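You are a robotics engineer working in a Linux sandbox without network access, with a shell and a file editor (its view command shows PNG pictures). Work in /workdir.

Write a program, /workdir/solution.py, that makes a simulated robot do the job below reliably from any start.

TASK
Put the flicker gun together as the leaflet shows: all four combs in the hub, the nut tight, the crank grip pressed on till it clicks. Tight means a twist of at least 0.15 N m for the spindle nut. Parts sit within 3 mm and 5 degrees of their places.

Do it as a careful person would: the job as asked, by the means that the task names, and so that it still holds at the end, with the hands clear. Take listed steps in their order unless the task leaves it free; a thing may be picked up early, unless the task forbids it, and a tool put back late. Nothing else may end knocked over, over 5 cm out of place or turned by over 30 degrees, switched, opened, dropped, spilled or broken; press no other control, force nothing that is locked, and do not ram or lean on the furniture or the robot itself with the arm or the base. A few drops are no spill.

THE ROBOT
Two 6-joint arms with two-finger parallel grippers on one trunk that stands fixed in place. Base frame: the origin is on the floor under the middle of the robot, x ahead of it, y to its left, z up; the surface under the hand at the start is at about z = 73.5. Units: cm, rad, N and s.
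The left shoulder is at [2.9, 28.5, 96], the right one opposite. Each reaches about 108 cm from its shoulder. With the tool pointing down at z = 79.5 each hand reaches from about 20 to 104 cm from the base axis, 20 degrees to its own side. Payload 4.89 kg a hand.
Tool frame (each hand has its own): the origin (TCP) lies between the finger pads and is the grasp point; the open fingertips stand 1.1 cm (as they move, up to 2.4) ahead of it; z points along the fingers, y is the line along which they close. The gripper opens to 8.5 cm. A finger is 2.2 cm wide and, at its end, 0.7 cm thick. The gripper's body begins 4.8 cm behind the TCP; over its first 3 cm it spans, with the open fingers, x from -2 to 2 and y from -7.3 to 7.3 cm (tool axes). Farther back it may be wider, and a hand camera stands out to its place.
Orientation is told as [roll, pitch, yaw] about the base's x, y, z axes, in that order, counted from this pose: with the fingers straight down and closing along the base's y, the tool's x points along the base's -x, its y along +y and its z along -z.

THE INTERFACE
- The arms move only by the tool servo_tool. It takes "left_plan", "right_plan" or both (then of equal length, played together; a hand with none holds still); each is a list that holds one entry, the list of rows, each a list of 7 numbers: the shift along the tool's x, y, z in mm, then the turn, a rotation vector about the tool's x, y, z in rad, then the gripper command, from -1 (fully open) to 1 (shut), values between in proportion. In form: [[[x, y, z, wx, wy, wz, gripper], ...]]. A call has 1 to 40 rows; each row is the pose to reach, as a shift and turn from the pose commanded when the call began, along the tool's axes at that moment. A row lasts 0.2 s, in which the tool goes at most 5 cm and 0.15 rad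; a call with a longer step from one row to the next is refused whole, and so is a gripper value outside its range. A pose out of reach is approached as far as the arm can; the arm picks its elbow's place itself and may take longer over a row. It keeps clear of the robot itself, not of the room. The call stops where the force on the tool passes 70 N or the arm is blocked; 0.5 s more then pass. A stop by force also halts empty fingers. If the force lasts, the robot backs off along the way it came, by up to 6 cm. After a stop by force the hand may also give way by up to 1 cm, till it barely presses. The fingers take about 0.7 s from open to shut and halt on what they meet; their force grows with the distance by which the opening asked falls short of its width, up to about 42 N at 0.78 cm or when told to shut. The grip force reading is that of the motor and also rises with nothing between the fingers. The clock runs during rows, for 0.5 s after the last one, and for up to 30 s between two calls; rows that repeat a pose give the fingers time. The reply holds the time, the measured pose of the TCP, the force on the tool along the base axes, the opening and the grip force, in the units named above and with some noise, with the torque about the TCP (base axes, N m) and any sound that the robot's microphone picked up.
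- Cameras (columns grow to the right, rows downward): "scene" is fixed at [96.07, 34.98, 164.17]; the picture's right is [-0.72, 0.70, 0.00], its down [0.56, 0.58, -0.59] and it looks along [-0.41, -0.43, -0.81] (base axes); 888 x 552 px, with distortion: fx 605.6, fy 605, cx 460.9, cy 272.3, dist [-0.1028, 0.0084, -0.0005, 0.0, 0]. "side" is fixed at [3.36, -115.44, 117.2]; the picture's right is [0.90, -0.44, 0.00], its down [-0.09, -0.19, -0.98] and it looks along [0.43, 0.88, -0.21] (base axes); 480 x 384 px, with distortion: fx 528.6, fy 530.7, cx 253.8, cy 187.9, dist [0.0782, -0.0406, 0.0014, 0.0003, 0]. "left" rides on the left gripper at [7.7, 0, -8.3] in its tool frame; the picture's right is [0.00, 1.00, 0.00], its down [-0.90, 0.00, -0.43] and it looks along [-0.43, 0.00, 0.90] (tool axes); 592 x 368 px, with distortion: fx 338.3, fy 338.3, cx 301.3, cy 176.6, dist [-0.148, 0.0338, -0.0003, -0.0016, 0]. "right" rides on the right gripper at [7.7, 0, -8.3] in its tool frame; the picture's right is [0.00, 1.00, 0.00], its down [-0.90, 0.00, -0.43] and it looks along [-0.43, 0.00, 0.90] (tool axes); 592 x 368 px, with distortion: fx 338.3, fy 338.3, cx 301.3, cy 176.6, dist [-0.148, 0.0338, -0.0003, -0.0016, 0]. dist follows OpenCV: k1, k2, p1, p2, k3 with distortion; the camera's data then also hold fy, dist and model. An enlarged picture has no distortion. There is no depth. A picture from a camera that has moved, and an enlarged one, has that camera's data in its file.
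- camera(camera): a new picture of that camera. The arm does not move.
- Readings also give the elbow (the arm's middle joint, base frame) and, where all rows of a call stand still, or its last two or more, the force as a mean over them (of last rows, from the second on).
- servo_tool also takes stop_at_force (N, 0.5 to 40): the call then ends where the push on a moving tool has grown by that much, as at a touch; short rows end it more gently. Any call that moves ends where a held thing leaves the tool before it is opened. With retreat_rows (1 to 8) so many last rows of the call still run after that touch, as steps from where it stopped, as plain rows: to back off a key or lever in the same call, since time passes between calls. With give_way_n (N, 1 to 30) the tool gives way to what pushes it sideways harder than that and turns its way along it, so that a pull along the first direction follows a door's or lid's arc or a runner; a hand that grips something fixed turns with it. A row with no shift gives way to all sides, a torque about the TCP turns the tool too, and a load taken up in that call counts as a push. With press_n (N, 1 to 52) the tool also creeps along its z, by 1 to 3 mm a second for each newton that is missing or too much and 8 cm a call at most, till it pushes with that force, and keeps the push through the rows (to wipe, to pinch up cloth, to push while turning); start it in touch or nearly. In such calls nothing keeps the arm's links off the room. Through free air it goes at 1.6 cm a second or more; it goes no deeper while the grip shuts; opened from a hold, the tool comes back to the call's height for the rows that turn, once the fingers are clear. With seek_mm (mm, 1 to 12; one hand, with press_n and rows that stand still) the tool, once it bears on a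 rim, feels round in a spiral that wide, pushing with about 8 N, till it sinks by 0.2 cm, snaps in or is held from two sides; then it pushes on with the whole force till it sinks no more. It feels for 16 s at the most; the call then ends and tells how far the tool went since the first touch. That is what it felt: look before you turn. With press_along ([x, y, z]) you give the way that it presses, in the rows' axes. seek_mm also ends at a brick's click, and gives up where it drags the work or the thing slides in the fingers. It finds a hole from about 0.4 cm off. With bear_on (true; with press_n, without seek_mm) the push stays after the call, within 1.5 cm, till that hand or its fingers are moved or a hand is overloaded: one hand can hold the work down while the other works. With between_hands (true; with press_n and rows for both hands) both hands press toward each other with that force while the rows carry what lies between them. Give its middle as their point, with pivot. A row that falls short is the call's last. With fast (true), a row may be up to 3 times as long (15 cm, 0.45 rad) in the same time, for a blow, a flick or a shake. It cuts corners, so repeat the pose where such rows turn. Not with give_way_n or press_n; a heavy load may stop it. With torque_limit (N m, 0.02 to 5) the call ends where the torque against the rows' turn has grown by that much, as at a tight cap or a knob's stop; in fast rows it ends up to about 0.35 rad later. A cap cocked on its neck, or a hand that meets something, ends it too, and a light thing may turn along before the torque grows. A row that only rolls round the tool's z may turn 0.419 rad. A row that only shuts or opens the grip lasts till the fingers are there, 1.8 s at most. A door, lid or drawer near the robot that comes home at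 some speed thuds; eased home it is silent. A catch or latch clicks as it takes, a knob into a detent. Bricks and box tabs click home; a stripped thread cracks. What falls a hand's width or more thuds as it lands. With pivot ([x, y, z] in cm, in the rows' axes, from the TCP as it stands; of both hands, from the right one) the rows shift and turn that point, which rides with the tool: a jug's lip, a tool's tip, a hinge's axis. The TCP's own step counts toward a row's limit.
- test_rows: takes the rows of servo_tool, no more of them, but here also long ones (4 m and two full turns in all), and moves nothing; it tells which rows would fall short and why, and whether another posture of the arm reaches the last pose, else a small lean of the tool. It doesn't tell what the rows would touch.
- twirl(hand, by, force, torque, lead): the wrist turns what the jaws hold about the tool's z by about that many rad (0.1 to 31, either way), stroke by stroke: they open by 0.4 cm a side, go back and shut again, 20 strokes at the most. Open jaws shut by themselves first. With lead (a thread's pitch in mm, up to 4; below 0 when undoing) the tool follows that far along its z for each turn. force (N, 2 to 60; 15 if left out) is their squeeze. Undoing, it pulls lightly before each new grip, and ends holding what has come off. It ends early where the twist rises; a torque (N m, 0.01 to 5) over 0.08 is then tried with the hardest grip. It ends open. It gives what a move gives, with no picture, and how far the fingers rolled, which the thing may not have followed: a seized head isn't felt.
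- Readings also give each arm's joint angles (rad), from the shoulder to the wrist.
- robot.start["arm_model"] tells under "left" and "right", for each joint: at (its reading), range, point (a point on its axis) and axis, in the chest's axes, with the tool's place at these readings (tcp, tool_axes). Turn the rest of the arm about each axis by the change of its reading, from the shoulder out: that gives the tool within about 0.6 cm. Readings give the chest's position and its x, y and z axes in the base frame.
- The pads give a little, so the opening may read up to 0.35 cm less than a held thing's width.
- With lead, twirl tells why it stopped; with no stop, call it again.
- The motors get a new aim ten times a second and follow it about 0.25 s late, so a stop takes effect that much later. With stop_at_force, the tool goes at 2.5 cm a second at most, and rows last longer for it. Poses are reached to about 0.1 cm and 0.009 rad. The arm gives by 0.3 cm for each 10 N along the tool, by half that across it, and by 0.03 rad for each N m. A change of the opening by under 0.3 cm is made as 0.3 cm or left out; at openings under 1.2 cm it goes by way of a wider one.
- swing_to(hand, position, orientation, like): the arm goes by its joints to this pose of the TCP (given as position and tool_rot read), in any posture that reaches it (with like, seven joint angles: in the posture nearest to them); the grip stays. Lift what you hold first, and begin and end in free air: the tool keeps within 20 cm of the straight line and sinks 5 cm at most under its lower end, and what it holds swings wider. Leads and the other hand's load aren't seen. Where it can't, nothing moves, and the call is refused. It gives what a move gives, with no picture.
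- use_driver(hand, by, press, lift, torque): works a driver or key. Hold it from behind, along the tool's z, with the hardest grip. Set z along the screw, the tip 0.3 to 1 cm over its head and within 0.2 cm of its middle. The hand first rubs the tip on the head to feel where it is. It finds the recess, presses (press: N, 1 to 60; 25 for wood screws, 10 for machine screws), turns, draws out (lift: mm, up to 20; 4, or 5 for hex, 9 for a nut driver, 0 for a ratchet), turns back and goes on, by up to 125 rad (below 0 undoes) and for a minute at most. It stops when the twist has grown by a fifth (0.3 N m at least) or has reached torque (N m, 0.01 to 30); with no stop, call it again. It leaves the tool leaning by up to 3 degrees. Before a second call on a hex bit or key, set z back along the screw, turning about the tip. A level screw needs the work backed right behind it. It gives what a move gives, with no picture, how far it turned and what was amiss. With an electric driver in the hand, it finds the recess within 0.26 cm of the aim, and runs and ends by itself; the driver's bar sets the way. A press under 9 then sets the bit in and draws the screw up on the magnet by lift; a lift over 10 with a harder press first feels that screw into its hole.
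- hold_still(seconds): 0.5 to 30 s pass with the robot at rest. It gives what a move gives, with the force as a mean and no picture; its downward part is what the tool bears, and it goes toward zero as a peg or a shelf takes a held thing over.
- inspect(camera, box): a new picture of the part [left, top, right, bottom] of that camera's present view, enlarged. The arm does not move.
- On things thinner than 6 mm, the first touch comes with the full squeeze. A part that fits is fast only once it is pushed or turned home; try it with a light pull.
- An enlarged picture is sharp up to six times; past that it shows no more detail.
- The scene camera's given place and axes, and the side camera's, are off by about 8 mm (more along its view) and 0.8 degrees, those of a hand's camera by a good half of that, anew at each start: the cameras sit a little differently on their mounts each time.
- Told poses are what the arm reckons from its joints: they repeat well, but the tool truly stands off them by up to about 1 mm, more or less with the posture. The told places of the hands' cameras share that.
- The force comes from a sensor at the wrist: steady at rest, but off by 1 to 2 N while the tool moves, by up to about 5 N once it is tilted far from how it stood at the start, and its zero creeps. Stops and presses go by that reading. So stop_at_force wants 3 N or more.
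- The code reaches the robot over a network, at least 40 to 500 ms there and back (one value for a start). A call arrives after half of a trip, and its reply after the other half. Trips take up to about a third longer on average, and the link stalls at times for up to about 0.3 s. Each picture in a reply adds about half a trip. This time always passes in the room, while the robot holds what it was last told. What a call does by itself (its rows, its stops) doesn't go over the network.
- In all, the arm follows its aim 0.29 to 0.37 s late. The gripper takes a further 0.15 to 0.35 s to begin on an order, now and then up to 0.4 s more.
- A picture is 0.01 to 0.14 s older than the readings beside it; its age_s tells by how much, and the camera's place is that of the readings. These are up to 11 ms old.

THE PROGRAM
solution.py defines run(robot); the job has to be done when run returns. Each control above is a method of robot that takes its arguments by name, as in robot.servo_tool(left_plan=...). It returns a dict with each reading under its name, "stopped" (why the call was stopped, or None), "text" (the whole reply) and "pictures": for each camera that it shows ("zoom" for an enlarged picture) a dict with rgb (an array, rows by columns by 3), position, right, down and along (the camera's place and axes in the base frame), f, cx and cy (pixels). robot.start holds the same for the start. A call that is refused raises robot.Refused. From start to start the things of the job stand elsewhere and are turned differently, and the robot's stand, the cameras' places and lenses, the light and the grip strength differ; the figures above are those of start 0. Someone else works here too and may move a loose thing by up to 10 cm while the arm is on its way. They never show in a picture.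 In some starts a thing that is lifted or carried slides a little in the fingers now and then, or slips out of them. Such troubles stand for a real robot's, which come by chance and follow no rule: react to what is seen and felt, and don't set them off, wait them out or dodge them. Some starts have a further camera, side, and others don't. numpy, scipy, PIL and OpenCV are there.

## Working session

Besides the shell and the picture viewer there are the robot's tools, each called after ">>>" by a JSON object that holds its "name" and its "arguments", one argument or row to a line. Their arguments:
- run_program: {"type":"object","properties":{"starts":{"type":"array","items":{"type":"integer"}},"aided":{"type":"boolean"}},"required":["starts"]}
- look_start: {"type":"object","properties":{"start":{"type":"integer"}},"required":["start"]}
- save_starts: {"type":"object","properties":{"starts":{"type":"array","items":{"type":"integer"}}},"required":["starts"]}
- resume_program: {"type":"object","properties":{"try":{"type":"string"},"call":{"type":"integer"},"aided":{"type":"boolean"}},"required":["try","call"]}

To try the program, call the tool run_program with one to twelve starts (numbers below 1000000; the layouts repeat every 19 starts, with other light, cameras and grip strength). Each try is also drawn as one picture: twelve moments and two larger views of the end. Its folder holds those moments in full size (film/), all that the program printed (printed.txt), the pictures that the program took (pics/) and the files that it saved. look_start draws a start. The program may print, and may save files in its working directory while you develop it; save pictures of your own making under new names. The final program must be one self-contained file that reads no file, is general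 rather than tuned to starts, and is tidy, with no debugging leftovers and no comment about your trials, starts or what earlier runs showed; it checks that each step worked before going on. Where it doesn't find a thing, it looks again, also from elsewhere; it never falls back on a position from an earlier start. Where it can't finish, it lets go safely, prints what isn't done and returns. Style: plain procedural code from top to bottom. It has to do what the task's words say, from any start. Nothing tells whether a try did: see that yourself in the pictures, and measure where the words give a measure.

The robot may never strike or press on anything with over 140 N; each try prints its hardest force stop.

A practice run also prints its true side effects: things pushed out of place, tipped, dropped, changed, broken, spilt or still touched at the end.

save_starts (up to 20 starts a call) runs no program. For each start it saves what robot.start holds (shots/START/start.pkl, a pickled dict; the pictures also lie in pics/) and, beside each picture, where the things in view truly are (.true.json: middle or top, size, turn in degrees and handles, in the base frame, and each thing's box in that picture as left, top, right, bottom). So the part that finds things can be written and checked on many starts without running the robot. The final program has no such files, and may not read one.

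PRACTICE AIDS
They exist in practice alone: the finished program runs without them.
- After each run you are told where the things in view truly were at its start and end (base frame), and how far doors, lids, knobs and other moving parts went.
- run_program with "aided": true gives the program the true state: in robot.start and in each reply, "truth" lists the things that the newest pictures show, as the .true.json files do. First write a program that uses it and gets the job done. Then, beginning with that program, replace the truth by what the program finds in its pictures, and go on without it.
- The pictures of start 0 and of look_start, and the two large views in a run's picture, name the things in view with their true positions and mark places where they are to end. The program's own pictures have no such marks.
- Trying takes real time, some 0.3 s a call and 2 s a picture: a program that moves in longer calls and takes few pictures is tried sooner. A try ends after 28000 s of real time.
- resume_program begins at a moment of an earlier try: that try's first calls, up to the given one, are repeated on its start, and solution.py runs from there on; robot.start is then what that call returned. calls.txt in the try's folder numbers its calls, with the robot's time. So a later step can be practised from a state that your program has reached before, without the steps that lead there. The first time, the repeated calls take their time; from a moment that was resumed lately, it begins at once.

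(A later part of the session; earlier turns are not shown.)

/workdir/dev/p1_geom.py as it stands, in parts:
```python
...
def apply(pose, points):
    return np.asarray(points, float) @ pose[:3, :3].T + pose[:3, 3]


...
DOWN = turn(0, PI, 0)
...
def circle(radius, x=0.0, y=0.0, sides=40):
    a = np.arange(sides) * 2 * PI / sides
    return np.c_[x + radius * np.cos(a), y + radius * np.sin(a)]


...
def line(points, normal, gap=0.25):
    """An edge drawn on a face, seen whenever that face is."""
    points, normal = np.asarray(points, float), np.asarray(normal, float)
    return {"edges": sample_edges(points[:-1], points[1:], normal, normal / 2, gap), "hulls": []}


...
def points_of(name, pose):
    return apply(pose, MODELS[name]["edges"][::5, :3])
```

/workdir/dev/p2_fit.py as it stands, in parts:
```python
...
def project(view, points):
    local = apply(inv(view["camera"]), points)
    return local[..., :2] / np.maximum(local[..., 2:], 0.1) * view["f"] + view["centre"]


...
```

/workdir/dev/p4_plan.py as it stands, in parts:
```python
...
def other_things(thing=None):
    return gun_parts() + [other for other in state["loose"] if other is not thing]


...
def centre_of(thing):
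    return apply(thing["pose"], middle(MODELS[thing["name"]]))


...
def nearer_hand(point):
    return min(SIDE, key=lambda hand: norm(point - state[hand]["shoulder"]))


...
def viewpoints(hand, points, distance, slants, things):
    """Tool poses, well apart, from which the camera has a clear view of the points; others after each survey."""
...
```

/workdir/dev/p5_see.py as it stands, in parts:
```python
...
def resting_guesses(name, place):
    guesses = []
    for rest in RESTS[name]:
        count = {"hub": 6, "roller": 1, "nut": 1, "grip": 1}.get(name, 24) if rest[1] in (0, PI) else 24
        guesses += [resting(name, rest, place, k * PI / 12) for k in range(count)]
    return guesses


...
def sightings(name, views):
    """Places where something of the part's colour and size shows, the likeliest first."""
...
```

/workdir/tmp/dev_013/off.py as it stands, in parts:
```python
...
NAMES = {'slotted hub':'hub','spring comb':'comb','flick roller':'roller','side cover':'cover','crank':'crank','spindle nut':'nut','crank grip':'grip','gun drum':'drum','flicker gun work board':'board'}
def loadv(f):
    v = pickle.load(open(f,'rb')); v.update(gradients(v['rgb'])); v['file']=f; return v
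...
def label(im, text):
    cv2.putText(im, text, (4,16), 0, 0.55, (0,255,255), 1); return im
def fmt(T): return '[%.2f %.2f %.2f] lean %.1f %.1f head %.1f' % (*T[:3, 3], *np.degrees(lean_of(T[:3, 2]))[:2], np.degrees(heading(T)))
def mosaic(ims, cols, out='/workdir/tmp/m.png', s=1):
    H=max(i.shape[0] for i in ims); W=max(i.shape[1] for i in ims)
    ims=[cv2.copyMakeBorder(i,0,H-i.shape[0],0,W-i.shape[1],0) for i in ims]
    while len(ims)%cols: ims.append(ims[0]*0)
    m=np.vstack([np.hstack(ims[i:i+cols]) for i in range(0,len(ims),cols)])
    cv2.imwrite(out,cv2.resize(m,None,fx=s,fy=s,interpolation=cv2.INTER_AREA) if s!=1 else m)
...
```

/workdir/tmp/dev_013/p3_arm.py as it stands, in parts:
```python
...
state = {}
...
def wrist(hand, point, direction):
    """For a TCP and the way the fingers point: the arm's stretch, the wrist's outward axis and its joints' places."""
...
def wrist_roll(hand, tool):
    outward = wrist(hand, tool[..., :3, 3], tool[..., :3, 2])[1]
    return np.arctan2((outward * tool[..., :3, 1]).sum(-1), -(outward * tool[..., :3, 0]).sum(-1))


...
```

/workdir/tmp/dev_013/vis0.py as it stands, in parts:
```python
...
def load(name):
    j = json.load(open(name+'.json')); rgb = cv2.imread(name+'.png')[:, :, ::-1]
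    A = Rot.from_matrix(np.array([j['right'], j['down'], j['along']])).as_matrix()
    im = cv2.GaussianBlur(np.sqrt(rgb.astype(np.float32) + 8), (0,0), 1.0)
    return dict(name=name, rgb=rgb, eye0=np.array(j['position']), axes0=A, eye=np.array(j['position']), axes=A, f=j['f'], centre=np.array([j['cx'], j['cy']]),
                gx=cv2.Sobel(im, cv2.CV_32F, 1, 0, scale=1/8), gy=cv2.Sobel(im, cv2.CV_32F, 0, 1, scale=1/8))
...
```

```bash
cd /workdir; ls runs/018_start52 | head -30; grep -n "TROUBLE" runs/018_start52/log.txt; grep -n -B14 -A14 "blocked" runs/018_start52/log.txt | cut -c1-260 | head -80; sed -n 466,478p runs/018_start52/calls.txt | cut -c1-400; cat dev/off.py
```

```text
calls.txt
film
film.png
log.txt
pics
printed.txt
solution.py
state_c158.pkl
state_c197.pkl
state_c2.pkl
state_c224.pkl
state_c258.pkl
state_c291.pkl
state_c323.pkl
state_c363.pkl
state_c398.pkl
state_c430.pkl
state_c506.pkl
state_c98.pkl
v001_survey_scan.jpg
v001_survey_scan.pkl
v002_survey_scan.jpg
v002_survey_scan.pkl
v003_survey_scan.jpg
v003_survey_scan.pkl
v004_survey_scan.jpg
v004_survey_scan.pkl
v005_survey_scan.jpg
v005_survey_scan.pkl
v006_survey_scan.jpg
150:[1081|1298|c441] TROUBLE the grip is no longer where it was seen < take<place_part<install<assemble<run
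160:[1155|1356|c473] TROUBLE the left arm stopped 13.0 cm short of its goal: stopped in row 12 (left hand): the arm was blocked; the commanded pose is now the measured one < travel<views_of<close_views<examine<find_loose<survey<assemble
145-[1047|1269|c430]    plan direct right grip cost 3.4 grasp [-1.07 -0.00 4.92] lean 0.1 -41.3 head -179.8 | pick tilt 41 str 26.8 roll 0.10 | put tilt 41 str 72.5 roll 1.26 cpu 0.2
146-[1066|1284|c435]    inspect_gun gun q 0.81 change [0.04 -0.00 0.01] lean 0.0 0.0 head -1.4 v115
147-[1066|1287|c435]    inspect_gun gun q 0.74 change [0.04 -0.00 0.01] lean 0.0 0.0 head -1.4 v115
148-[1066|1288|c435]      again hub q 0.00 [0.00 -0.00 -0.00] lean 0.0 0.0 head 0.0 
149-[1081|1298|c441]    take grip q 0.13 change [-0.10 0.22 -0.12] lean 2.7 0.2 head 0.0 v117
150-[1081|1298|c441] TROUBLE the grip is no longer where it was seen < take<place_part<install<assemble<run
151-[1108|1320|c460]    find_gun gun q 0.46 change [-0.15 0.07 0.03] lean -0.0 -0.0 head 0.5 v122
152-[1108|1325|c460]    find_gun gun q 0.41 change [-0.14 0.07 0.03] lean 0.0 0.0 head 1.9 v122
153-[1131|1339|c465]    inspect_gun gun q 0.82 change [0.15 -0.08 -0.02] lean 0.0 0.0 head -0.5 v128
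154-[1131|1341|c465]    inspect_gun gun q 0.74 change [0.15 -0.08 -0.02] lean 0.0 0.0 head -0.5 v128
155-[1131|1342|c465]      again hub q 0.00 [0.00 -0.00 -0.00] lean 0.0 0.0 head -0.0 
156-[1131|1343|c465]    measured grip q 0.14 [0.00 0.00 0.00] lean 0.1 0.1 head -0.0 [([55.8, -66.1, 74.9], 97.0, 80)]
157-[1131|1343|c465]    survey board q 0.64 change [-0.05 -0.15 0.00] lean 0.0 -0.0 head -0.1 v126
158-[1151|1354|c472]    search grip q 0.21 at [48.7 46.6 76. ] centre [50.72 45.22 75.45] tilt 70 true [([55.8, -66.1, 74.9], 97.0, 80)] v130
159:[1151|1356|c473]    > servo_tool ['the left forearm leant on something, up to 36 N', 'stops so far: 1', 'stopped in row 12 (left hand): the arm was blocked; the commanded pose is now the measured one'] 
160:[1155|1356|c473] TROUBLE the left arm stopped 13.0 cm short of its goal: stopped in row 12 (left hand): the arm was blocked; the commanded pose is now the measured one < travel<views_of<close_views<examine<find_loose<survey<assemble
161-[1155|1358|c474]    > servo_tool ['the left forearm leant on something, up to 9 N', 'stops so far: 1'] 
162-[1159|1359|c475]    > servo_tool ['stops so far: 1'] 
163-[1161|1360|c477]    > servo_tool ['stops so far: 1'] 
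164-[1163|1362|c479]    > servo_tool ['stops so far: 1'] 
165-[1166|1364|c481]    > servo_tool ['stops so far: 1'] 
166-[1169|1365|c483]    > servo_tool ['stops so far: 1'] 
167-[1172|1367|c485]    > servo_tool ['stops so far: 1'] 
168-[1174|1369|c487]    > servo_tool ['stops so far: 1'] 
169-[1178|1370|c488]    > servo_tool ['stops so far: 1'] 
170-[1181|1372|c490]    > servo_tool ['stops so far: 1'] 
171-[1183|1374|c492]    > servo_tool ['stops so far: 1'] 
172-[1186|1379|c493]    find_gun gun q 0.62 change [-0.01 0.08 -0.02] lean 0.0 0.0 head 0.0 v135
173-[1186|1384|c493]    find_gun gun q 0.58 change [-0.01 0.08 -0.02] lean 0.0 0.0 head 0.0 v135
174-[1186|1388|c494]    > servo_tool ['stops so far: 1'] 
466 1141.5 s servo_tool
467 1145.6 s servo_tool
468 1146.6 s servo_tool
469 1146.7 s inspect
470 1150.5 s servo_tool
471 1151.3 s servo_tool
472 1151.4 s inspect
473 1155.3 s servo_tool
474 1158.8 s servo_tool
475 1160.8 s servo_tool
476 1160.9 s inspect
477 1163.3 s servo_tool
478 1163.3 s inspect
import pickle, glob, json, sys, os, time
for _f in sorted(glob.glob('/workdir/dev/p[0-9]_*.py')): exec(open(_f).read())
NAMES = {'slotted hub':'hub','spring comb':'comb','flick roller':'roller','side cover':'cover','crank':'crank','spindle nut':'nut','crank grip':'grip','gun drum':'drum','flicker gun work board':'board'}
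def loadv(f):
    v = pickle.load(open(f,'rb')); v.update(gradients(v['rgb'])); v['file']=f; return v
def drawn(view, *items, s=1):
    im = cv2.resize(np.ascontiguousarray(view['rgb'][:, :, ::-1]), None, fx=s, fy=s, interpolation=cv2.INTER_CUBIC)
    for model, pose in items:
        for u, v in (visible_edges(MODELS[model] if isinstance(model, str) else model, pose, view)[1]+0.5)*s-0.5:
            cv2.circle(im, (int(u*16), int(v*16)), 12, (0, 255, 0), -1, cv2.LINE_AA, 4)
    return im
def label(im, text):
    cv2.putText(im, text, (4,16), 0, 0.55, (0,255,255), 1); return im
def fmt(T): return '[%.2f %.2f %.2f] lean %.1f %.1f head %.1f' % (*T[:3, 3], *np.degrees(lean_of(T[:3, 2]))[:2], np.degrees(heading(T)))
def mosaic(ims, cols, out='/workdir/tmp/m.png', s=1):
    H=max(i.shape[0] for i in ims); W=max(i.shape[1] for i in ims)
    ims=[cv2.copyMakeBorder(i,0,H-i.shape[0],0,W-i.shape[1],0) for i in ims]
    while len(ims)%cols: ims.append(ims[0]*0)
    m=np.vstack([np.hstack(ims[i:i+cols]) for i in range(0,len(ims),cols)])
    cv2.imwrite(out,cv2.resize(m,None,fx=s,fy=s,interpolation=cv2.INTER_AREA) if s!=1 else m)
def shapefit(make, p, groups, reaches=(10,8,6,4,3,3), prior=0.3, posestiff=1.0):
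    "groups: list of [pose, views]"
    from scipy.spatial import cKDTree
    p=np.array(p,float); p0=p.copy()
    for reach in reaches:
        m=make(p); R=[];O=[];W=[]; n=len(p)+6*len(groups); ds=[]
        for k in range(len(p)):
            q=p.copy(); q[k]+=1e-6; e=make(q)['edges']
            if len(e)!=len(m['edges']): q[k]-=2e-6; e=2*m['edges']-make(q)['edges']
            ds.append((e[:,:3]-m['edges'][:,:3])/1e-6)
        for gi,(pose,views) in enumerate(groups):
            for v in views:
                pts,sl,off,w=edge_equations(m,pose,v,reach)
                idx=cKDTree(apply(pose,m['edges'][:,:3])).query(pts)[1]
                rows=np.zeros((len(pts),n)); rows[:,len(p)+6*gi:len(p)+6*gi+6]=np.c_[np.cross(pts-pose[:3,3],sl),sl]
                for k in range(len(p)): rows[:,k]=((ds[k][idx]@pose[:3,:3].T)*sl).sum(1)
                R.append(rows);O.append(off);W.append(w)
        st=np.r_[1/np.broadcast_to(prior,p.shape)**2, posestiff*np.ones(6*len(groups))]
        step=robust_solution(np.vstack(R),np.concatenate(O),np.concatenate(W),reach,st,np.r_[p0-p,np.zeros(6*len(groups))])
        p+=step[:len(p)]
        for gi,g in enumerate(groups): g[0]=nudged(g[0],step[len(p)+6*gi:len(p)+6*gi+6],g[0][:3,3])
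    return p
```

```bash
cd /workdir; cat > tmp/r52.py <<'E'
exec(open('dev/off.py').read())
d='runs/018_start52/'
st=pickle.load(open(d+'state_c430.pkl','rb')); state.update(st)
fs=sorted(glob.glob(d+'v1[12]*_scan.pkl')); print(fs)
views=[loadv(f) for f in fs if f>d+'v118']
v=loadv(glob.glob(d+'v130*.pkl')[0])
state['drum']=v['drum']; state['board']=v['board']; state['loose']=[]; state['fitted']=v['fitted']; state['surveys']=2
print('drum',fmt(state['drum']),'board',fmt(state['board']))
print('last tool', fmt(v['tool']@DOWN), wrist('left',v['tool'][:3,3],v['tool'][:3,2]))
ps=sightings('grip',views)
print(np.round(ps,1))
import types
def tool_pose(hand): return v['tool']
th={'name':'grip','pose':resting_guesses('grip',ps[1])[0]}
h=nearer_hand(centre_of(th)); print(h)
for t in viewpoints(h,points_of('grip',th['pose']),26,(0.6,0.5),other_things()):
    print(fmt(t@DOWN), wrist(h,t[:3,3],t[:3,2]), wrist_roll(h,t))
ims=[]
for w in views:
    im=np.ascontiguousarray(w['rgb'][:,:,::-1])
    for k,p in enumerate(ps[:6]):
        x,y=project(w,p); cv2.circle(im,(int(x),int(y)),14,(0,255,0),1); cv2.putText(im,str(k),(int(x)+14,int(y)),0,0.6,(0,255,0),2)
    ims.append(im)
mosaic(ims,3,s=0.6)
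E
python3 tmp/r52.py; ls runs/018_start52/film; ls runs/018_start52/pics | tail -5
```

```text
['runs/018_start52/v118_survey_scan.pkl', 'runs/018_start52/v119_survey_scan.pkl', 'runs/018_start52/v120_survey_scan.pkl', 'runs/018_start52/v121_survey_scan.pkl', 'runs/018_start52/v122_survey_scan.pkl', 'runs/018_start52/v123_survey_scan.pkl', 'runs/018_start52/v124_survey_scan.pkl', 'runs/018_start52/v125_survey_scan.pkl', 'runs/018_start52/v126_survey_scan.pkl']
drum [75.31 -9.05 74.43] lean -0.0 0.0 head -0.1 board [75.03 -9.21 74.43] lean 0.0 -0.0 head -0.2
last tool [45.29 45.38 91.18] lean -0.0 -0.2 head 22.5 (np.float64(33.22596096176921), array([0.90745521, 0.42013896, 0.00287857]), array([[ 30.50801799,  53.34686667, 115.35381494],
       [ 36.13790345,  41.18691643, 115.35381494],
       [ 45.21245558,  45.38830608, 115.38260068]]))
[[ 48.7  46.6  75.5]
 [ 83.3  53.9  75.5]
 [ 50.5 -19.5  75.5]
 [ 46.5  14.   75.5]
 [ 52.7 -29.6  75.5]
 [ 42.7 -10.8  75.5]
 [ 59.5  36.7  75.5]
 [ 73.4  36.5  75.5]
 [ 36.4 -55.3  75.5]
 [ 56.8 -12.4  75.5]
 [ 86.9  35.9  75.5]
 [ 77.1 -21.4  75.5]
 [ 66.5  49.4  75.5]
 [ 54.9 -33.9  75.5]
 [ 47.7 -55.3  75.5]
 [ 74.4  56.2  75.5]
 [ 42.1  54.2  75.5]
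 [ 42.8 -41.1  75.5]
 [ 72.4 -51.2  75.5]
 [ 37.9  23.1  75.5]]
left
[81.05 59.29 90.47] lean -8.2 -3.4 head -67.5 (np.float64(67.86538019884962), array([ 0.90011995,  0.43554808, -0.00905222]), array([[ 64.78279672,  70.44369173, 114.47292723],
       [ 70.61938016,  58.38159019, 114.47292723],
       [ 79.62057966,  62.73707101, 114.38240504]])) 1.6294659005422083
[79.97 52.57 91.18] lean 0.1 -0.3 head 22.5 (np.float64(66.2718429609556), array([0.94855569, 0.31657105, 0.00498753]), array([[ 66.13108102,  62.06815137, 115.3256194 ],
       [ 70.37318579,  49.35734702, 115.3256194 ],
       [ 79.8587427 ,  52.52305747, 115.3754947 ]])) -0.07058162699454551
00_0s.png
01_45s.png
02_86s.png
03_155s.png
04_222s.png
05_312s.png
06_438s.png
07_609s.png
08_795s.png
09_1006s.png
10_1183s.png
11_1313s.png
586_zoom.png
598_zoom.json
598_zoom.png
600_zoom.json
600_zoom.png
```

View /workdir/tmp/m.png

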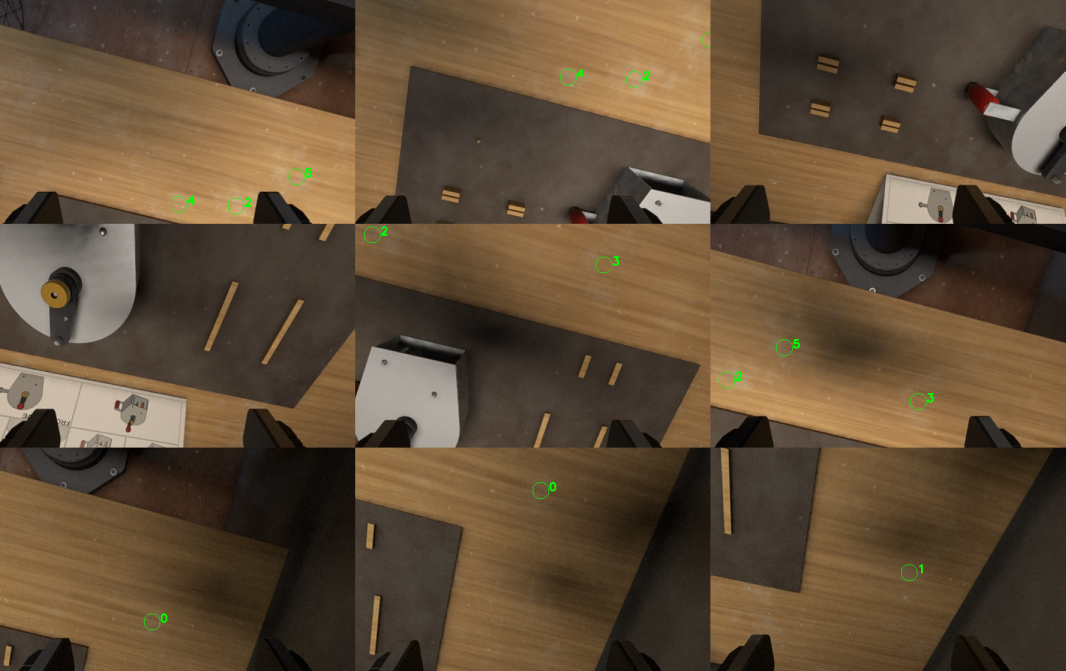

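```bash
cd /workdir; python3 - <<'E'
import cv2, numpy as np, glob
fs=['runs/018_start52/film/10_1183s.png','runs/018_start52/film/09_1006s.png']
ims=[cv2.imread(f) for f in fs]; print([i.shape for i in ims])
cv2.imwrite('tmp/m.png',np.hstack(ims))
E
ls shots | head -30; ls shots/14 shots/14/pics 2>/dev/null; ls runs/018_start52/pics | head
```

```text
[(400, 640, 3), (400, 640, 3)]
0
1
10
11
12
13
14
15
16
17
18
2
3
4
5
6
7
8
9
shots/14:
pics
start.pkl

shots/14/pics:
000_left.json
000_left.png
000_left.true.json
000_right.json
000_right.png
000_right.true.json
000_scene.json
000_scene.png
000_scene.true.json
000_side.json
000_side.png
000_side.true.json
000_left.json
000_left.png
000_right.json
000_right.png
000_scene.json
000_scene.png
000_side.json
000_side.png
001_left.json
001_left.png
```

View /workdir/tmp/m.png

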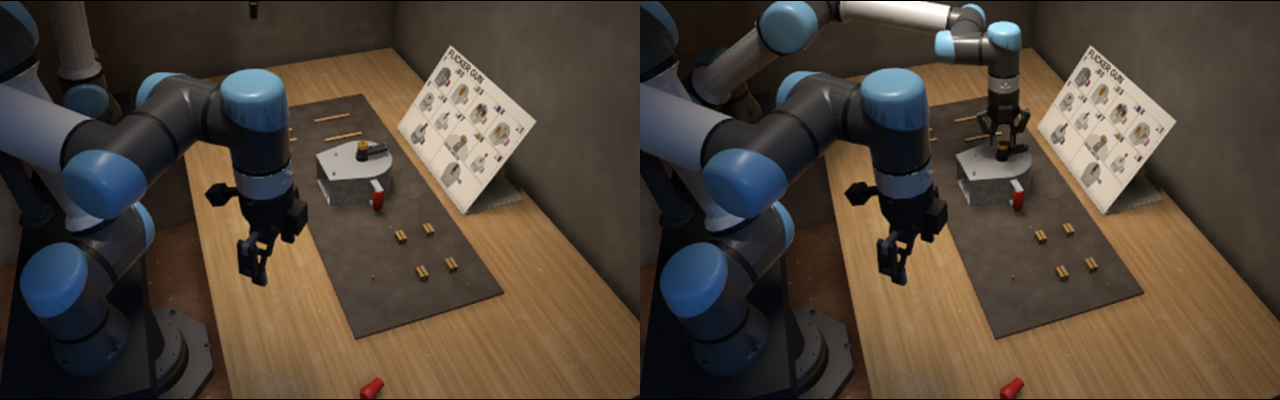

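```bash
cd /workdir; python3 - <<'E'
import cv2, numpy as np, glob, json
exec(open('dev/off.py').read())
ims=[]
for k in range(19):
    im=cv2.imread(f'shots/{k}/pics/000_scene.png'); j=json.load(open(f'shots/{k}/pics/000_scene.json'))
    t=json.load(open(f'shots/{k}/pics/000_scene.true.json')); t=t['things'] if isinstance(t,dict) else t
    b=[x for x in t if 'board' in x['name']]
    print(k, np.round(j['position']), [(x['centre'],x['yaw']) for x in b], sorted(set(x['name'] for x in t)-set(NAMES)))
    im=np.uint8(255*(im/255.)**0.6)
    ims.append(label(cv2.resize(im,(400,250),interpolation=cv2.INTER_AREA),str(k)))
mosaic(ims,4)
E
```

```text
0 [ 96.  35. 164.] [([65.0, -4.0, 74.9], -90.0)] []
1 [ 15. -70. 140.] [([65.0, -4.0, 74.9], -90.0)] []
2 [ 17.  71. 151.] [([65.0, 11.0, 74.9], -90.0)] []
3 [ 86.  65. 146.] [([65.0, 1.0, 74.9], -90.0)] []
4 [ 51. -36. 164.] [([80.0, 11.0, 74.9], -90.0)] []
5 [ 100. -102.  163.] [([75.0, -4.0, 74.9], -90.0)] []
6 [103.  53. 160.] [([75.0, 1.0, 74.9], -90.0)] []
7 [ 98. -79. 184.] [([70.0, 6.0, 74.9], -90.0)] []
8 [ 41. -59. 171.] [] []
9 [ 31. -99. 161.] [([70.0, 11.0, 74.9], -90.0)] []
10 [ 84. -53. 160.] [([70.0, 1.0, 74.9], -90.0)] []
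11 [  9. -85. 141.] [([65.0, 1.0, 74.9], -90.0)] []
12 [ 28. -87. 142.] [([65.0, -4.0, 74.9], -90.0)] []
13 [ 39.  69. 147.] [([75.0, 6.0, 74.9], -90.0)] []
14 [ 21. -77. 137.] [([75.0, -9.0, 74.9], -90.0)] []
15 [  21. -108.  153.] [([80.0, -9.0, 74.9], -90.0)] []
16 [ 69.  55. 163.] [([65.0, -4.0, 74.9], -90.0)] []
17 [ 15. -36. 166.] [([65.0, 11.0, 74.9], -90.0)] []
18 [ 70. -40. 169.] [([75.0, 11.0, 74.9], -90.0)] []
```

View /workdir/tmp/m.png

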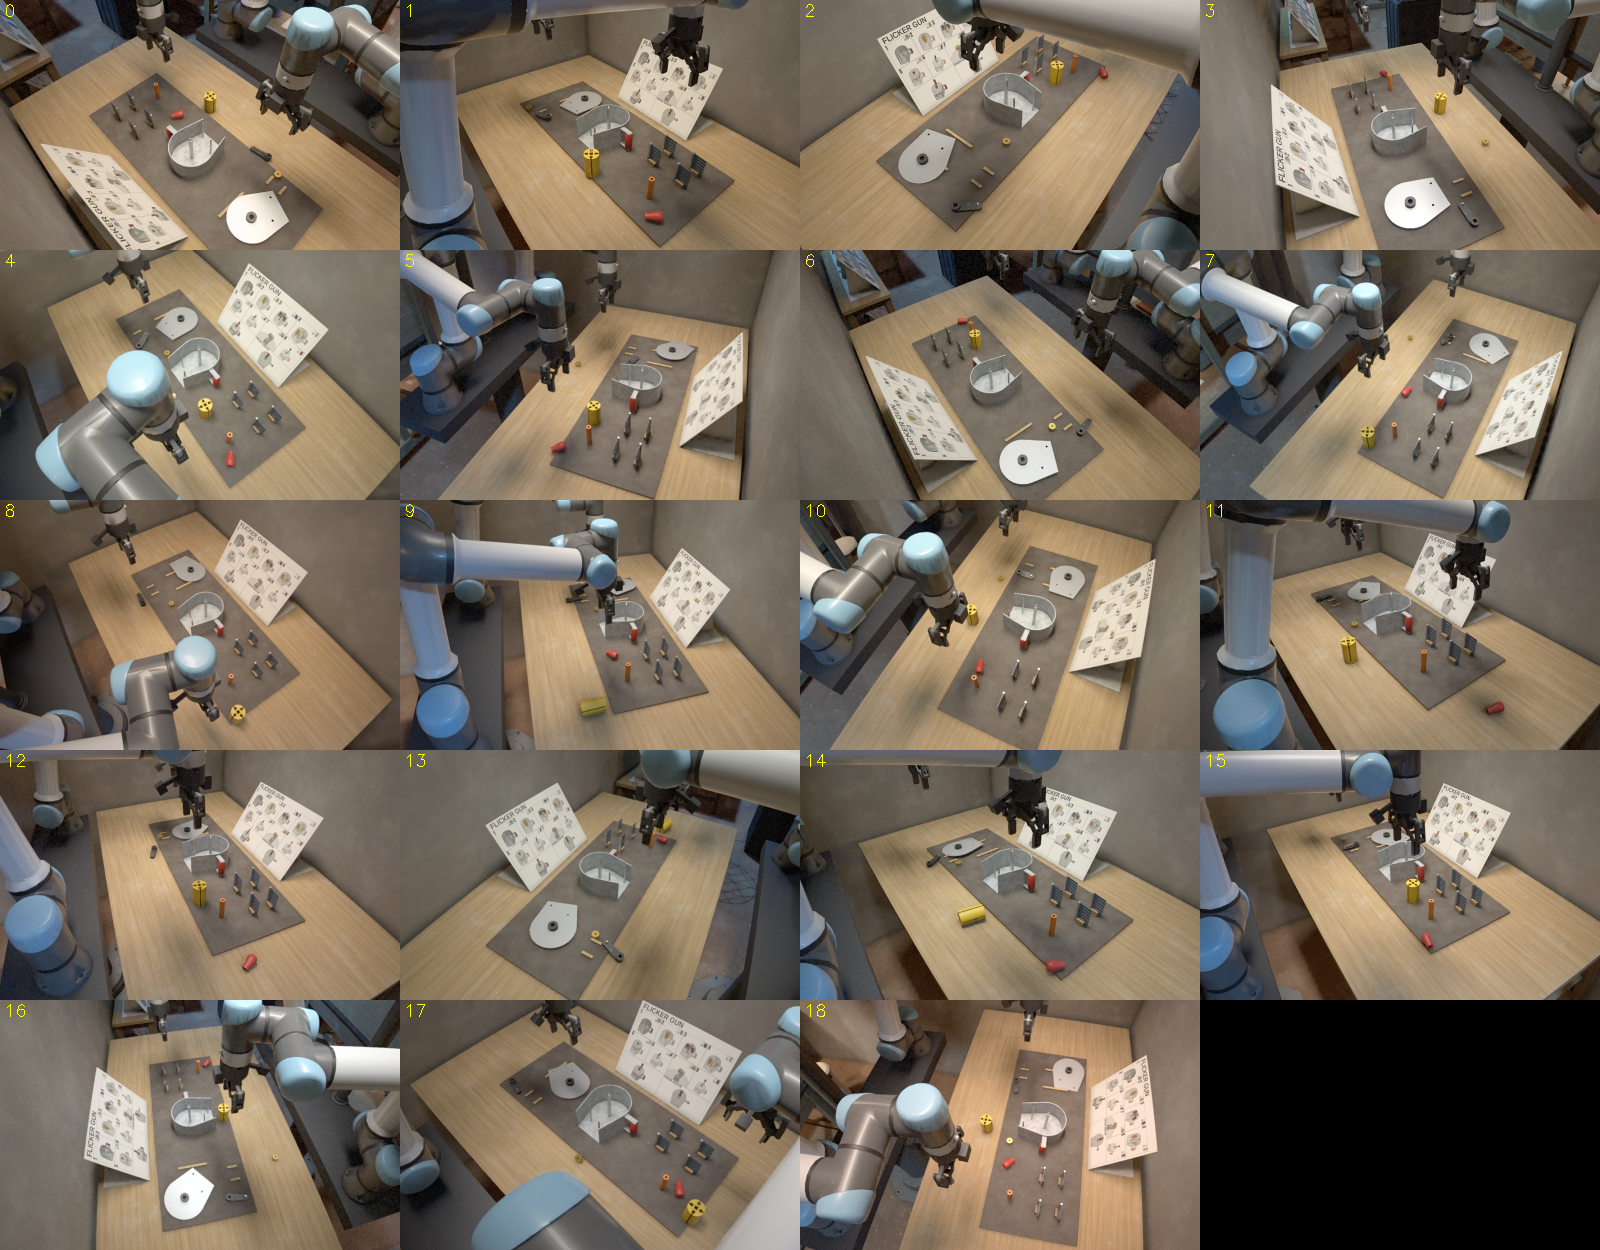

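```bash
cd /workdir; cat > tmp/ortho.py <<'E'
exec(open('dev/off.py').read())
ims=[]
for d,lo,hi in (('runs/018_start52/','v118','v127'),('runs/018_start50/','v001','v010'),('runs/018_start53/','v001','v010')):
    fs=[f for f in sorted(glob.glob(d+'v*_scan.pkl')) if d+lo<f<d+hi]
    last=pickle.load(open(sorted(glob.glob(d+'v*.pkl'))[-1],'rb')); board=last['board']; print(fmt(board))
    g=np.mgrid[-60:60:0.3,-100:100:0.3,-0.9:0][...,0].transpose(1,2,0); tot=0
    for f in fs:
        v=pickle.load(open(f,'rb')); 
        px=project(v,apply(board,g)).astype(np.float32)
        w=np.ones(v['rgb'].shape[:2]); w[290:]=0.01
        a=np.dstack([v['rgb'][:,:,::-1]*w[...,None],w]).astype(np.float32)
        tot=tot+cv2.remap(a,px[...,0],px[...,1],cv2.INTER_LINEAR)
    im=np.uint8(255*(np.clip(tot[...,:3]/(tot[...,3:]+1e-4),0,255)/255)**0.6).copy()
    for y in range(-90,100,10): cv2.line(im,(int((y+100)/.3),0),(int((y+100)/.3),8),(0,255,0)); cv2.putText(im,str(y),(int((y+100)/.3)-10,22),0,0.35,(0,255,0))
    for x in range(-50,60,10): cv2.line(im,(0,int((x+60)/.3)),(8,int((x+60)/.3)),(0,255,0)); cv2.putText(im,str(x),(10,int((x+60)/.3)+4),0,0.35,(0,255,0))
    ims.append(im)
mosaic(ims,2)
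E
python3 tmp/ortho.py
```

```text
[75.06 -9.09 74.40] lean 0.0 -0.0 head -0.1
[64.91 -3.96 74.38] lean -0.0 0.0 head -0.1
[79.96 -9.10 74.37] lean 0.0 -0.0 head -0.2
```

View /workdir/tmp/m.png

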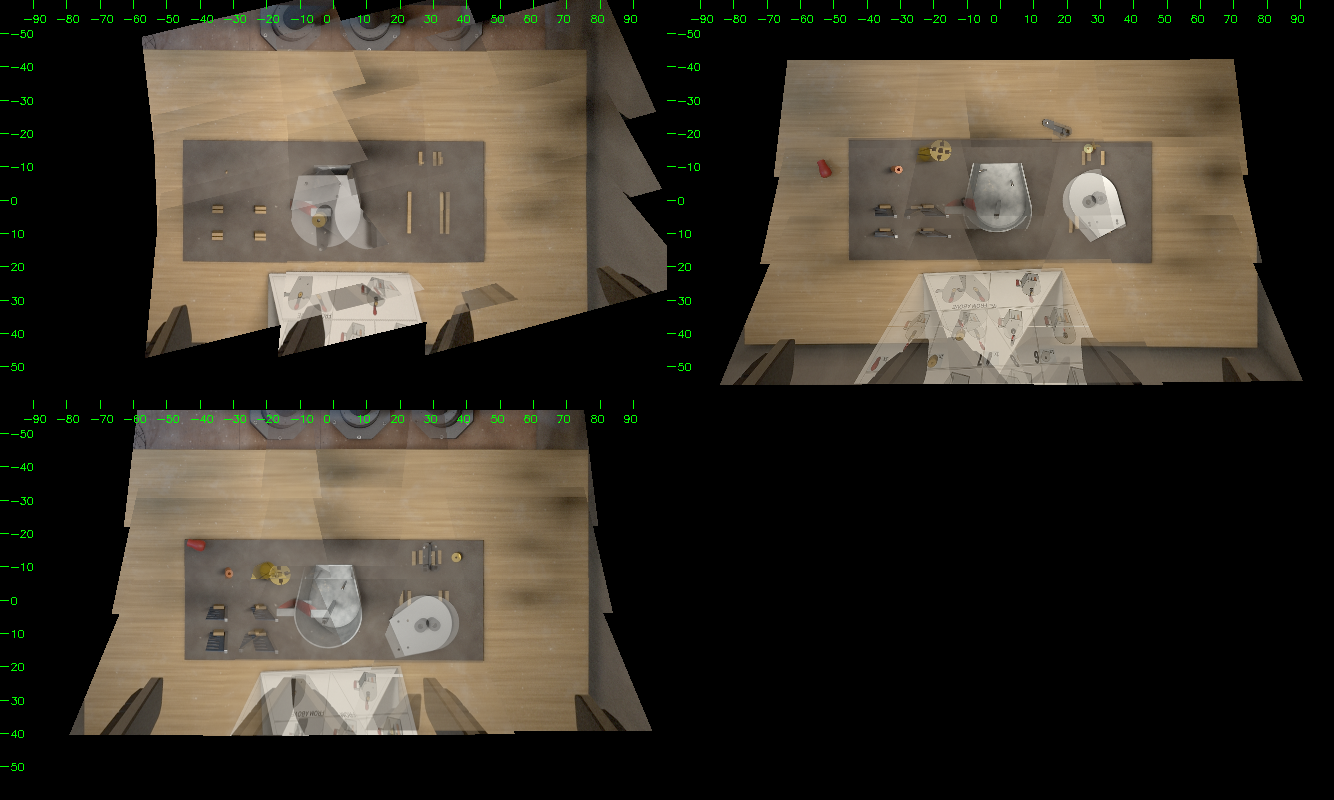

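```bash
cd /workdir; grep -n "TROUBLE\|==\|plan\|search comb" runs/018_start55/log.txt | cut -c1-230 | sed -n 1,90p
```

```text
1:[0|1|c2] == hub
15:[176|134|c79]    search comb q 0.67 at [ 66.9 -12.1  78.6] centre [ 66.98 -11.83  78.58] tilt 2 true [([67.0, -11.8, 78.5], -90.0, 2)] v031
16:[183|141|c83]    search comb q 0.72 at [ 66.9 -24.1  78.6] centre [ 66.93 -23.85  78.66] tilt 2 true [([67.0, -23.8, 78.5], -90.0, 2)] v033
17:[190|151|c87]    search comb q 0.72 at [ 74.4 -12.1  78.6] centre [ 74.42 -11.83  78.67] tilt 2 true [([74.5, -11.8, 78.5], -90.0, 2)] v035
18:[198|158|c91]    search comb q 0.75 at [ 74.4 -24.1  78.6] centre [ 74.42 -23.82  78.69] tilt 2 true [([74.5, -23.8, 78.5], -90.0, 2)] v037
23:[234|192|c110]    plan direct right hub cost 0.8 grasp [-0.00 -0.00 8.81] lean 0.0 -0.0 head 7.7 | pick tilt 0 str 38.8 roll -0.29 | put tilt 0 str 69.5 roll 0.42 cpu 2.4
33:[310|265|c143] == comb
34:[310|265|c143]    plan direct right comb cost 0.9 grasp [2.40 0.00 8.46] lean 0.0 -0.0 head 0.0 | pick tilt 2 str 63.9 roll 1.79 | put tilt 0 str 72.5 roll 0.53 cpu 0.4
42:[371|338|c169] TROUBLE the comb meets nothing where it should come to rest < sink<insert<put_on<place_part<install<assemble
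55:[536|465|c240]    search comb q 0.73 at [ 66.8 -12.   78.7] centre [ 66.97 -11.83  78.6 ] tilt 3 true [([67.0, -11.8, 78.5], -90.0, 2)] v080
56:[545|471|c244]    search comb q 0.68 at [ 66.8 -24.   78.7] centre [ 66.91 -23.85  78.71] tilt 2 true [([67.0, -23.8, 78.5], -90.0, 2)] v082
57:[554|477|c248]    search comb q 0.70 at [ 74.3 -12.   78.7] centre [ 74.45 -11.73  78.68] tilt 2 true [([74.5, -11.7, 78.5], -90.0, 2)] v084
58:[562|484|c252]    search comb q 0.74 at [ 74.3 -24.   78.7] centre [ 74.42 -23.83  78.65] tilt 2 true [([74.5, -23.9, 78.5], -90.0, 2)] v086
61:[578|495|c259]    plan direct right comb cost 0.6 grasp [2.50 0.00 7.76] lean 0.0 5.2 head 0.0 | pick tilt 8 str 63.0 roll 1.75 | put tilt 5 str 65.7 roll 1.99 cpu 0.1
73:[657|593|c299] == comb
74:[657|593|c299]    plan direct right comb cost 0.5 grasp [2.50 0.00 7.76] lean 0.0 5.2 head 0.0 | pick tilt 7 str 59.6 roll 1.59 | put tilt 5 str 74.0 roll 0.55 cpu 0.1
87:[738|680|c342] == comb
88:[738|680|c342]    plan direct right comb cost 0.9 grasp [2.40 0.00 8.46] lean 0.0 -0.0 head 0.0 | pick tilt 3 str 57.1 roll 1.81 | put tilt 0 str 72.0 roll -0.98 cpu 0.2
93:[769|703|c355] TROUBLE the held part slipped from the fingers < call<follow<travel<carry<put_on<place_part<install<assemble
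104:[910|807|c413]    search comb q 0.23 at [ 66.9 -11.9  78.6] centre [ 67.08 -10.97  76.21] tilt 17 true [([67.2, -2.6, 77.0], 152.0, 90)] v128
105:[919|813|c417]    search comb q 0.76 at [ 66.9 -23.9  78.6] centre [ 66.94 -23.82  78.61] tilt 2 true [([67.0, -23.9, 78.5], -90.0, 2)] v130
106:[928|820|c421]    search comb q 0.22 at [ 74.4 -11.9  78.6] centre [ 74.7  -11.93  77.4 ] tilt 11 true [([67.2, -2.6, 77.0], 152.0, 90)] v132
107:[938|826|c425]    search comb q 0.29 at [ 74.4 -23.9  78.6] centre [ 74.19 -24.04  78.34] tilt 0 true [([67.0, -23.9, 78.5], -90.0, 2)] v134
108:[947|835|c429]    search comb q 0.34 at [68.6 -0.6 78.7] centre [66.06 -1.87 74.29] tilt 90 true [([67.2, -2.6, 77.0], 152.0, 90)] v136
109:[969|849|c435]    search comb q 0.25 at [ 25.3 -58.2  77.8] centre [ 23.98 -63.05  74.19] tilt 92 true [([67.0, -23.9, 78.5], -90.0, 2)] v138
110:[979|863|c439]    search comb q 0.31 at [ 42.3 -58.4  77.8] centre [ 42.79 -62.62  78.08] tilt 10 true [([67.0, -23.9, 78.5], -90.0, 2)] v140
111:[996|875|c444]    search comb q 0.29 at [ 67.  -58.6  77.8] centre [ 63.03 -62.77  74.44] tilt 99 true [([67.0, -23.9, 78.5], -90.0, 2)] v142
112:[1018|891|c450]    search comb q 0.45 at [66.5 -3.8 78.7] centre [68.4  -2.46 77.09] tilt 9 true [([67.2, -2.6, 77.0], 152.0, 90)] v144
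119:[1113|952|c486]    plan direct right comb cost 0.9 grasp [2.40 0.00 8.46] lean 0.0 -0.0 head 0.0 | pick tilt 2 str 53.0 roll 1.63 | put tilt 0 str 72.0 roll -0.99 cpu 0.2
130:[1189|1031|c519] == comb
131:[1189|1031|c519] TROUBLE the comb isn't seen < install<assemble<run<_run_code<_run_module_as_main
143:[1318|1123|c572]    search comb q 0.30 at [ 66.8 -12.1  78.7] centre [ 66.72 -10.6   76.31] tilt 17 true [([67.2, -2.6, 77.0], 152.0, 90)] v183
144:[1328|1130|c576]    search comb q 0.23 at [ 66.8 -24.1  78.7] centre [ 67.   -22.7   77.22] tilt 15 true [([67.2, -2.6, 77.0], 152.0, 90)] v185
145:[1338|1138|c580]    search comb q 0.28 at [ 74.3 -12.1  78.7] centre [ 74.16 -10.56  76.31] tilt 12 true [([67.2, -2.6, 77.0], 152.0, 90)] v187
146:[1349|1147|c584]    search comb q 0.25 at [ 74.3 -24.1  78.7] centre [ 74.41 -21.99  77.05] tilt 16 true [([67.2, -2.6, 77.0], 152.0, 90)] v189
147:[1364|1160|c589]    search comb q 0.41 at [68.7  0.  78.7] centre [67.73 -3.51 76.04] tilt 4 true [([67.2, -2.6, 77.0], 152.0, 90)] v191
148:[1382|1175|c594]    search comb q 0.46 at [66.3 -4.  78.7] centre [64.22  0.65 78.76] tilt 9 true [([67.2, -2.6, 77.0], 152.0, 90)] v193
149:[1397|1188|c599]    search comb q 0.33 at [50.7 49.  78.7] centre [46.74 47.51 76.91] tilt 91 true [([65.2, 14.9, 78.9], 92.0, 0)] v195
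150:[1412|1200|c604]    search comb q 0.38 at [ 55.2 -58.2  77.8] centre [ 57.39 -63.04  73.41] tilt 87 true [([67.2, -2.6, 77.0], 152.0, 90)] v197
151:[1424|1210|c608]    search comb q 0.28 at [ 35.5 -57.7  77.8] centre [ 39.78 -61.64  75.03] tilt 84 true [([67.2, -2.6, 77.0], 152.0, 90)] v199
156:[1474|1244|c629] TROUBLE the comb isn't seen < install<assemble<run<_run_code<_run_module_as_main
167:[1630|1350|c688]    search comb q 0.26 at [ 66.9 -12.   78.7] centre [ 67.66 -10.76  78.63] tilt 15 true [([67.2, -2.6, 77.0], 152.0, 90)] v226
168:[1644|1360|c693]    search comb q 0.29 at [ 66.9 -24.   78.7] centre [ 67.   -23.02  76.25] tilt 11 true [([67.2, -2.6, 77.0], 152.0, 90)] v228
169:[1658|1368|c698]    search comb q 0.24 at [ 74.4 -12.   78.7] centre [ 75.43 -10.76  78.24] tilt 4 true [([67.2, -2.6, 77.0], 152.0, 90)] v230
170:[1671|1377|c703]    search comb q 0.27 at [ 74.4 -24.   78.7] centre [ 74.16 -22.75  76.06] tilt 15 true [([67.2, -2.6, 77.0], 152.0, 90)] v232
171:[1681|1385|c707]    search comb q 0.33 at [ 25.2 -58.4  77.8] centre [ 24.04 -63.34  72.4 ] tilt 94 true [([67.2, -2.6, 77.0], 152.0, 90)] v234
172:[1700|1397|c712]    search comb q 0.35 at [69.2 -0.1 78.7] centre [68.16 -2.89 77.6 ] tilt 87 true [([67.2, -2.6, 77.0], 152.0, 90)] v236
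173:[1715|1407|c717]    search comb q 0.43 at [66.4 -3.9 78.7] centre [65.82 -2.14 74.54] tilt 90 true [([67.2, -2.6, 77.0], 152.0, 90)] v238
174:[1738|1421|c723]    search comb q 0.36 at [50.7 49.1 78.7] centre [52.5  51.44 77.27] tilt 18 true [([65.2, 14.9, 78.9], 92.0, 0)] v240
175:[1752|1430|c728]    search comb q 0.30 at [ 69.5 -58.5  77.8] centre [ 69.91 -63.16  72.75] tilt 100 true [([67.2, -2.6, 77.0], 152.0, 90)] v242
181:[1839|1477|c759] TROUBLE the comb isn't seen < install<assemble<run<_run_code<_run_module_as_main
192:[1960|1555|c813]    search comb q 0.24 at [ 66.8 -12.1  78.7] centre [ 67.11 -11.16  76.17] tilt 2 true [([67.2, -2.6, 77.0], 152.0, 90)] v271
193:[1968|1562|c817]    search comb q 0.27 at [ 66.8 -24.1  78.7] centre [ 66.68 -24.06  78.4 ] tilt 1 true [([67.2, -2.6, 77.0], 152.0, 90)] v273
194:[1977|1567|c821]    search comb q 0.21 at [ 74.3 -12.1  78.7] centre [ 74.74 -11.01  77.39] tilt 12 true [([67.2, -2.6, 77.0], 152.0, 90)] v275
195:[1984|1573|c825]    search comb q 0.27 at [ 74.3 -24.1  78.7] centre [ 74.3  -24.06  78.56] tilt 1 true [([67.2, -2.6, 77.0], 152.0, 90)] v277
196:[1992|1580|c829]    search comb q 0.52 at [66.4 -3.9 78.7] centre [67.14 -2.65 77.51] tilt 91 true [([67.2, -2.6, 77.0], 152.0, 90)] v279
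200:[2020|1599|c842]    plan direct right comb cost 10.2 grasp [4.61 -0.00 9.21] lean 0.0 30.9 head 180.0 | pick tilt 62 str 43.5 roll 2.25 | put tilt 31 str 56.2 roll 0.60 cpu 0.0
204:[2059|1624|c858] TROUBLE the fingers read 0.0 cm, so they don't hold the comb properly < check_width<take<place_part<install<assemble<run
216:[2189|1713|c915]    search comb q 0.29 at [ 66.8 -12.   78.7] centre [ 67.19 -10.39  75.95] tilt 21 true [([68.6, -3.2, 74.7], 138.0, 90)] v307
217:[2199|1721|c919]    search comb q 0.27 at [ 66.8 -24.   78.7] centre [ 66.3  -23.13  78.14] tilt 20 true [([68.6, -3.2, 74.7], 138.0, 90)] v309
218:[2208|1728|c923]    search comb q 0.18 at [ 74.3 -12.   78.7] centre [ 74.01 -11.02  77.86] tilt 7 true [([68.6, -3.2, 74.7], 138.0, 90)] v311
219:[2217|1734|c927]    search comb q 0.31 at [ 74.3 -24.   78.7] centre [ 74.08 -22.56  76.89] tilt 18 true [([68.6, -3.2, 74.7], 138.0, 90)] v313
220:[2227|1742|c931]    search comb q 0.70 at [66.5 -5.5 78.7] centre [68.52 -3.08 74.82] tilt 90 true [([68.6, -3.2, 74.7], 138.0, 90)] v315
223:[2243|1753|c938]    plan RELAY [43.21 -11.10 73.67] lean -2.2 -1.3 head 120.0 right spine cost 5.4 grasp [0.00 -2.68 5.98] lean 53.3 0.0 head -90.0 | pick tilt 37 str 49.0 roll -0.54 | put tilt 53 str 63.4 roll -0.00 cpu 0.3
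229:[2309|1811|c968]    plan direct right comb cost 1.3 grasp [2.96 0.00 9.05] lean 0.0 -5.2 head 0.0 | pick tilt 3 str 38.5 roll -1.63 | put tilt 5 str 67.9 roll -2.59 cpu 0.1
240:[2388|1883|c1004] == roller
241:[2388|1884|c1004]    plan direct right roller cost 0.2 grasp [-0.00 -0.00 8.46] lean 0.0 -0.0 head 10.5 | pick tilt 0 str 43.9 roll -0.04 | put tilt 0 str 67.4 roll -1.38 cpu 1.7
252:[2462|1959|c1034] == cover
253:[2462|1960|c1034]    plan direct left cover cost 0.6 grasp [-0.00 -0.00 2.92] lean 0.0 -0.0 head 67.5 | pick tilt 0 str 50.0 roll 0.84 | put tilt 0 str 57.3 roll -1.47 cpu 0.1
266:[2554|2047|c1072] == crank
267:[2554|2047|c1072]    plan direct left crank cost 1.2 grasp [-0.00 0.00 3.31] lean 0.0 -0.0 head 0.0 | pick tilt 1 str 34.7 roll 2.33 | put tilt 0 str 57.8 roll -0.28 cpu 0.0
272:[2595|2070|c1091] TROUBLE the held part slipped from the fingers < call<follow<move<rise<lift<place_part<install<assemble
287:[2766|2176|c1162]    plan direct left crank cost 0.4 grasp [-0.00 0.00 2.71] lean 0.0 -0.0 head 0.0 | pick tilt 0 str 34.8 roll 2.32 | put tilt 0 str 57.6 roll -0.28 cpu 0.0
292:[2802|2201|c1177] TROUBLE the held part slipped from the fingers < call<follow<travel<carry<put_on<place_part<install<assemble
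305:[2918|2275|c1231]    plan direct left crank cost 1.1 grasp [1.80 0.00 2.71] lean 0.0 -0.0 head 0.0 | pick tilt 1 str 39.2 roll 1.28 | put tilt 0 str 59.2 roll -0.27 cpu 0.0
358:[3168|2645|c1387] == nut
359:[3168|2646|c1387]    plan direct left nut cost 2.2 grasp [0.00 -0.00 3.12] lean 0.0 0.0 head 154.7 | pick tilt 43 str 34.2 roll -0.78 | put tilt 0 str 58.3 roll -0.10 cpu 0.1
364:[3206|2667|c1402] TROUBLE the held part slipped from the fingers < call<follow<travel<carry<put_on<place_part<install<assemble
375:[3297|2732|c1443]    plan direct left nut cost 0.8 grasp [0.00 0.00 3.12] lean -0.0 0.0 head -172.7 | pick tilt 15 str 36.6 roll 0.06 | put tilt 0 str 58.3 roll 0.12 cpu 0.2
380:[3329|2754|c1458] TROUBLE the held part slipped from the fingers < call<follow<move<rise<lift<place_part<install<assemble
391:[3426|2822|c1500]    plan direct left nut cost 2.2 grasp [0.00 0.00 3.12] lean -0.0 0.0 head -166.1 | pick tilt 43 str 32.9 roll -0.63 | put tilt 0 str 58.3 roll 0.00 cpu 0.1
406:[3670|3228|c1539] == grip
407:[3670|3229|c1539]    plan direct right grip cost 2.8 grasp [-0.84 -0.01 4.66] lean 0.5 -41.3 head -179.3 | pick tilt 39 str 28.4 roll -0.66 | put tilt 41 str 74.5 roll 1.28 cpu 0.1
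417:[3759|3322|c1576] TROUBLE the grip doesn't click on < press_on<place_part<install<assemble<run
427:[3818|3382|c1605]    plan direct left grip cost 0.0 grasp [-0.00 0.00 4.98] lean -0.0 -0.0 head -19.3 | pick tilt 0 str 64.0 roll 0.07 | put tilt 0 str 63.9 roll 0.07 cpu 0.0
```

```bash
cd /workdir; python3 - <<'E'
exec(open('dev/off.py').read())
d='runs/018_start55/'
ims=[cv2.imread(glob.glob(d+f'v{n:03d}*.jpg')[0]) for n in (135,136,143,144,278,279)]
mosaic(ims,2)
E
```

```text
(no output)
```

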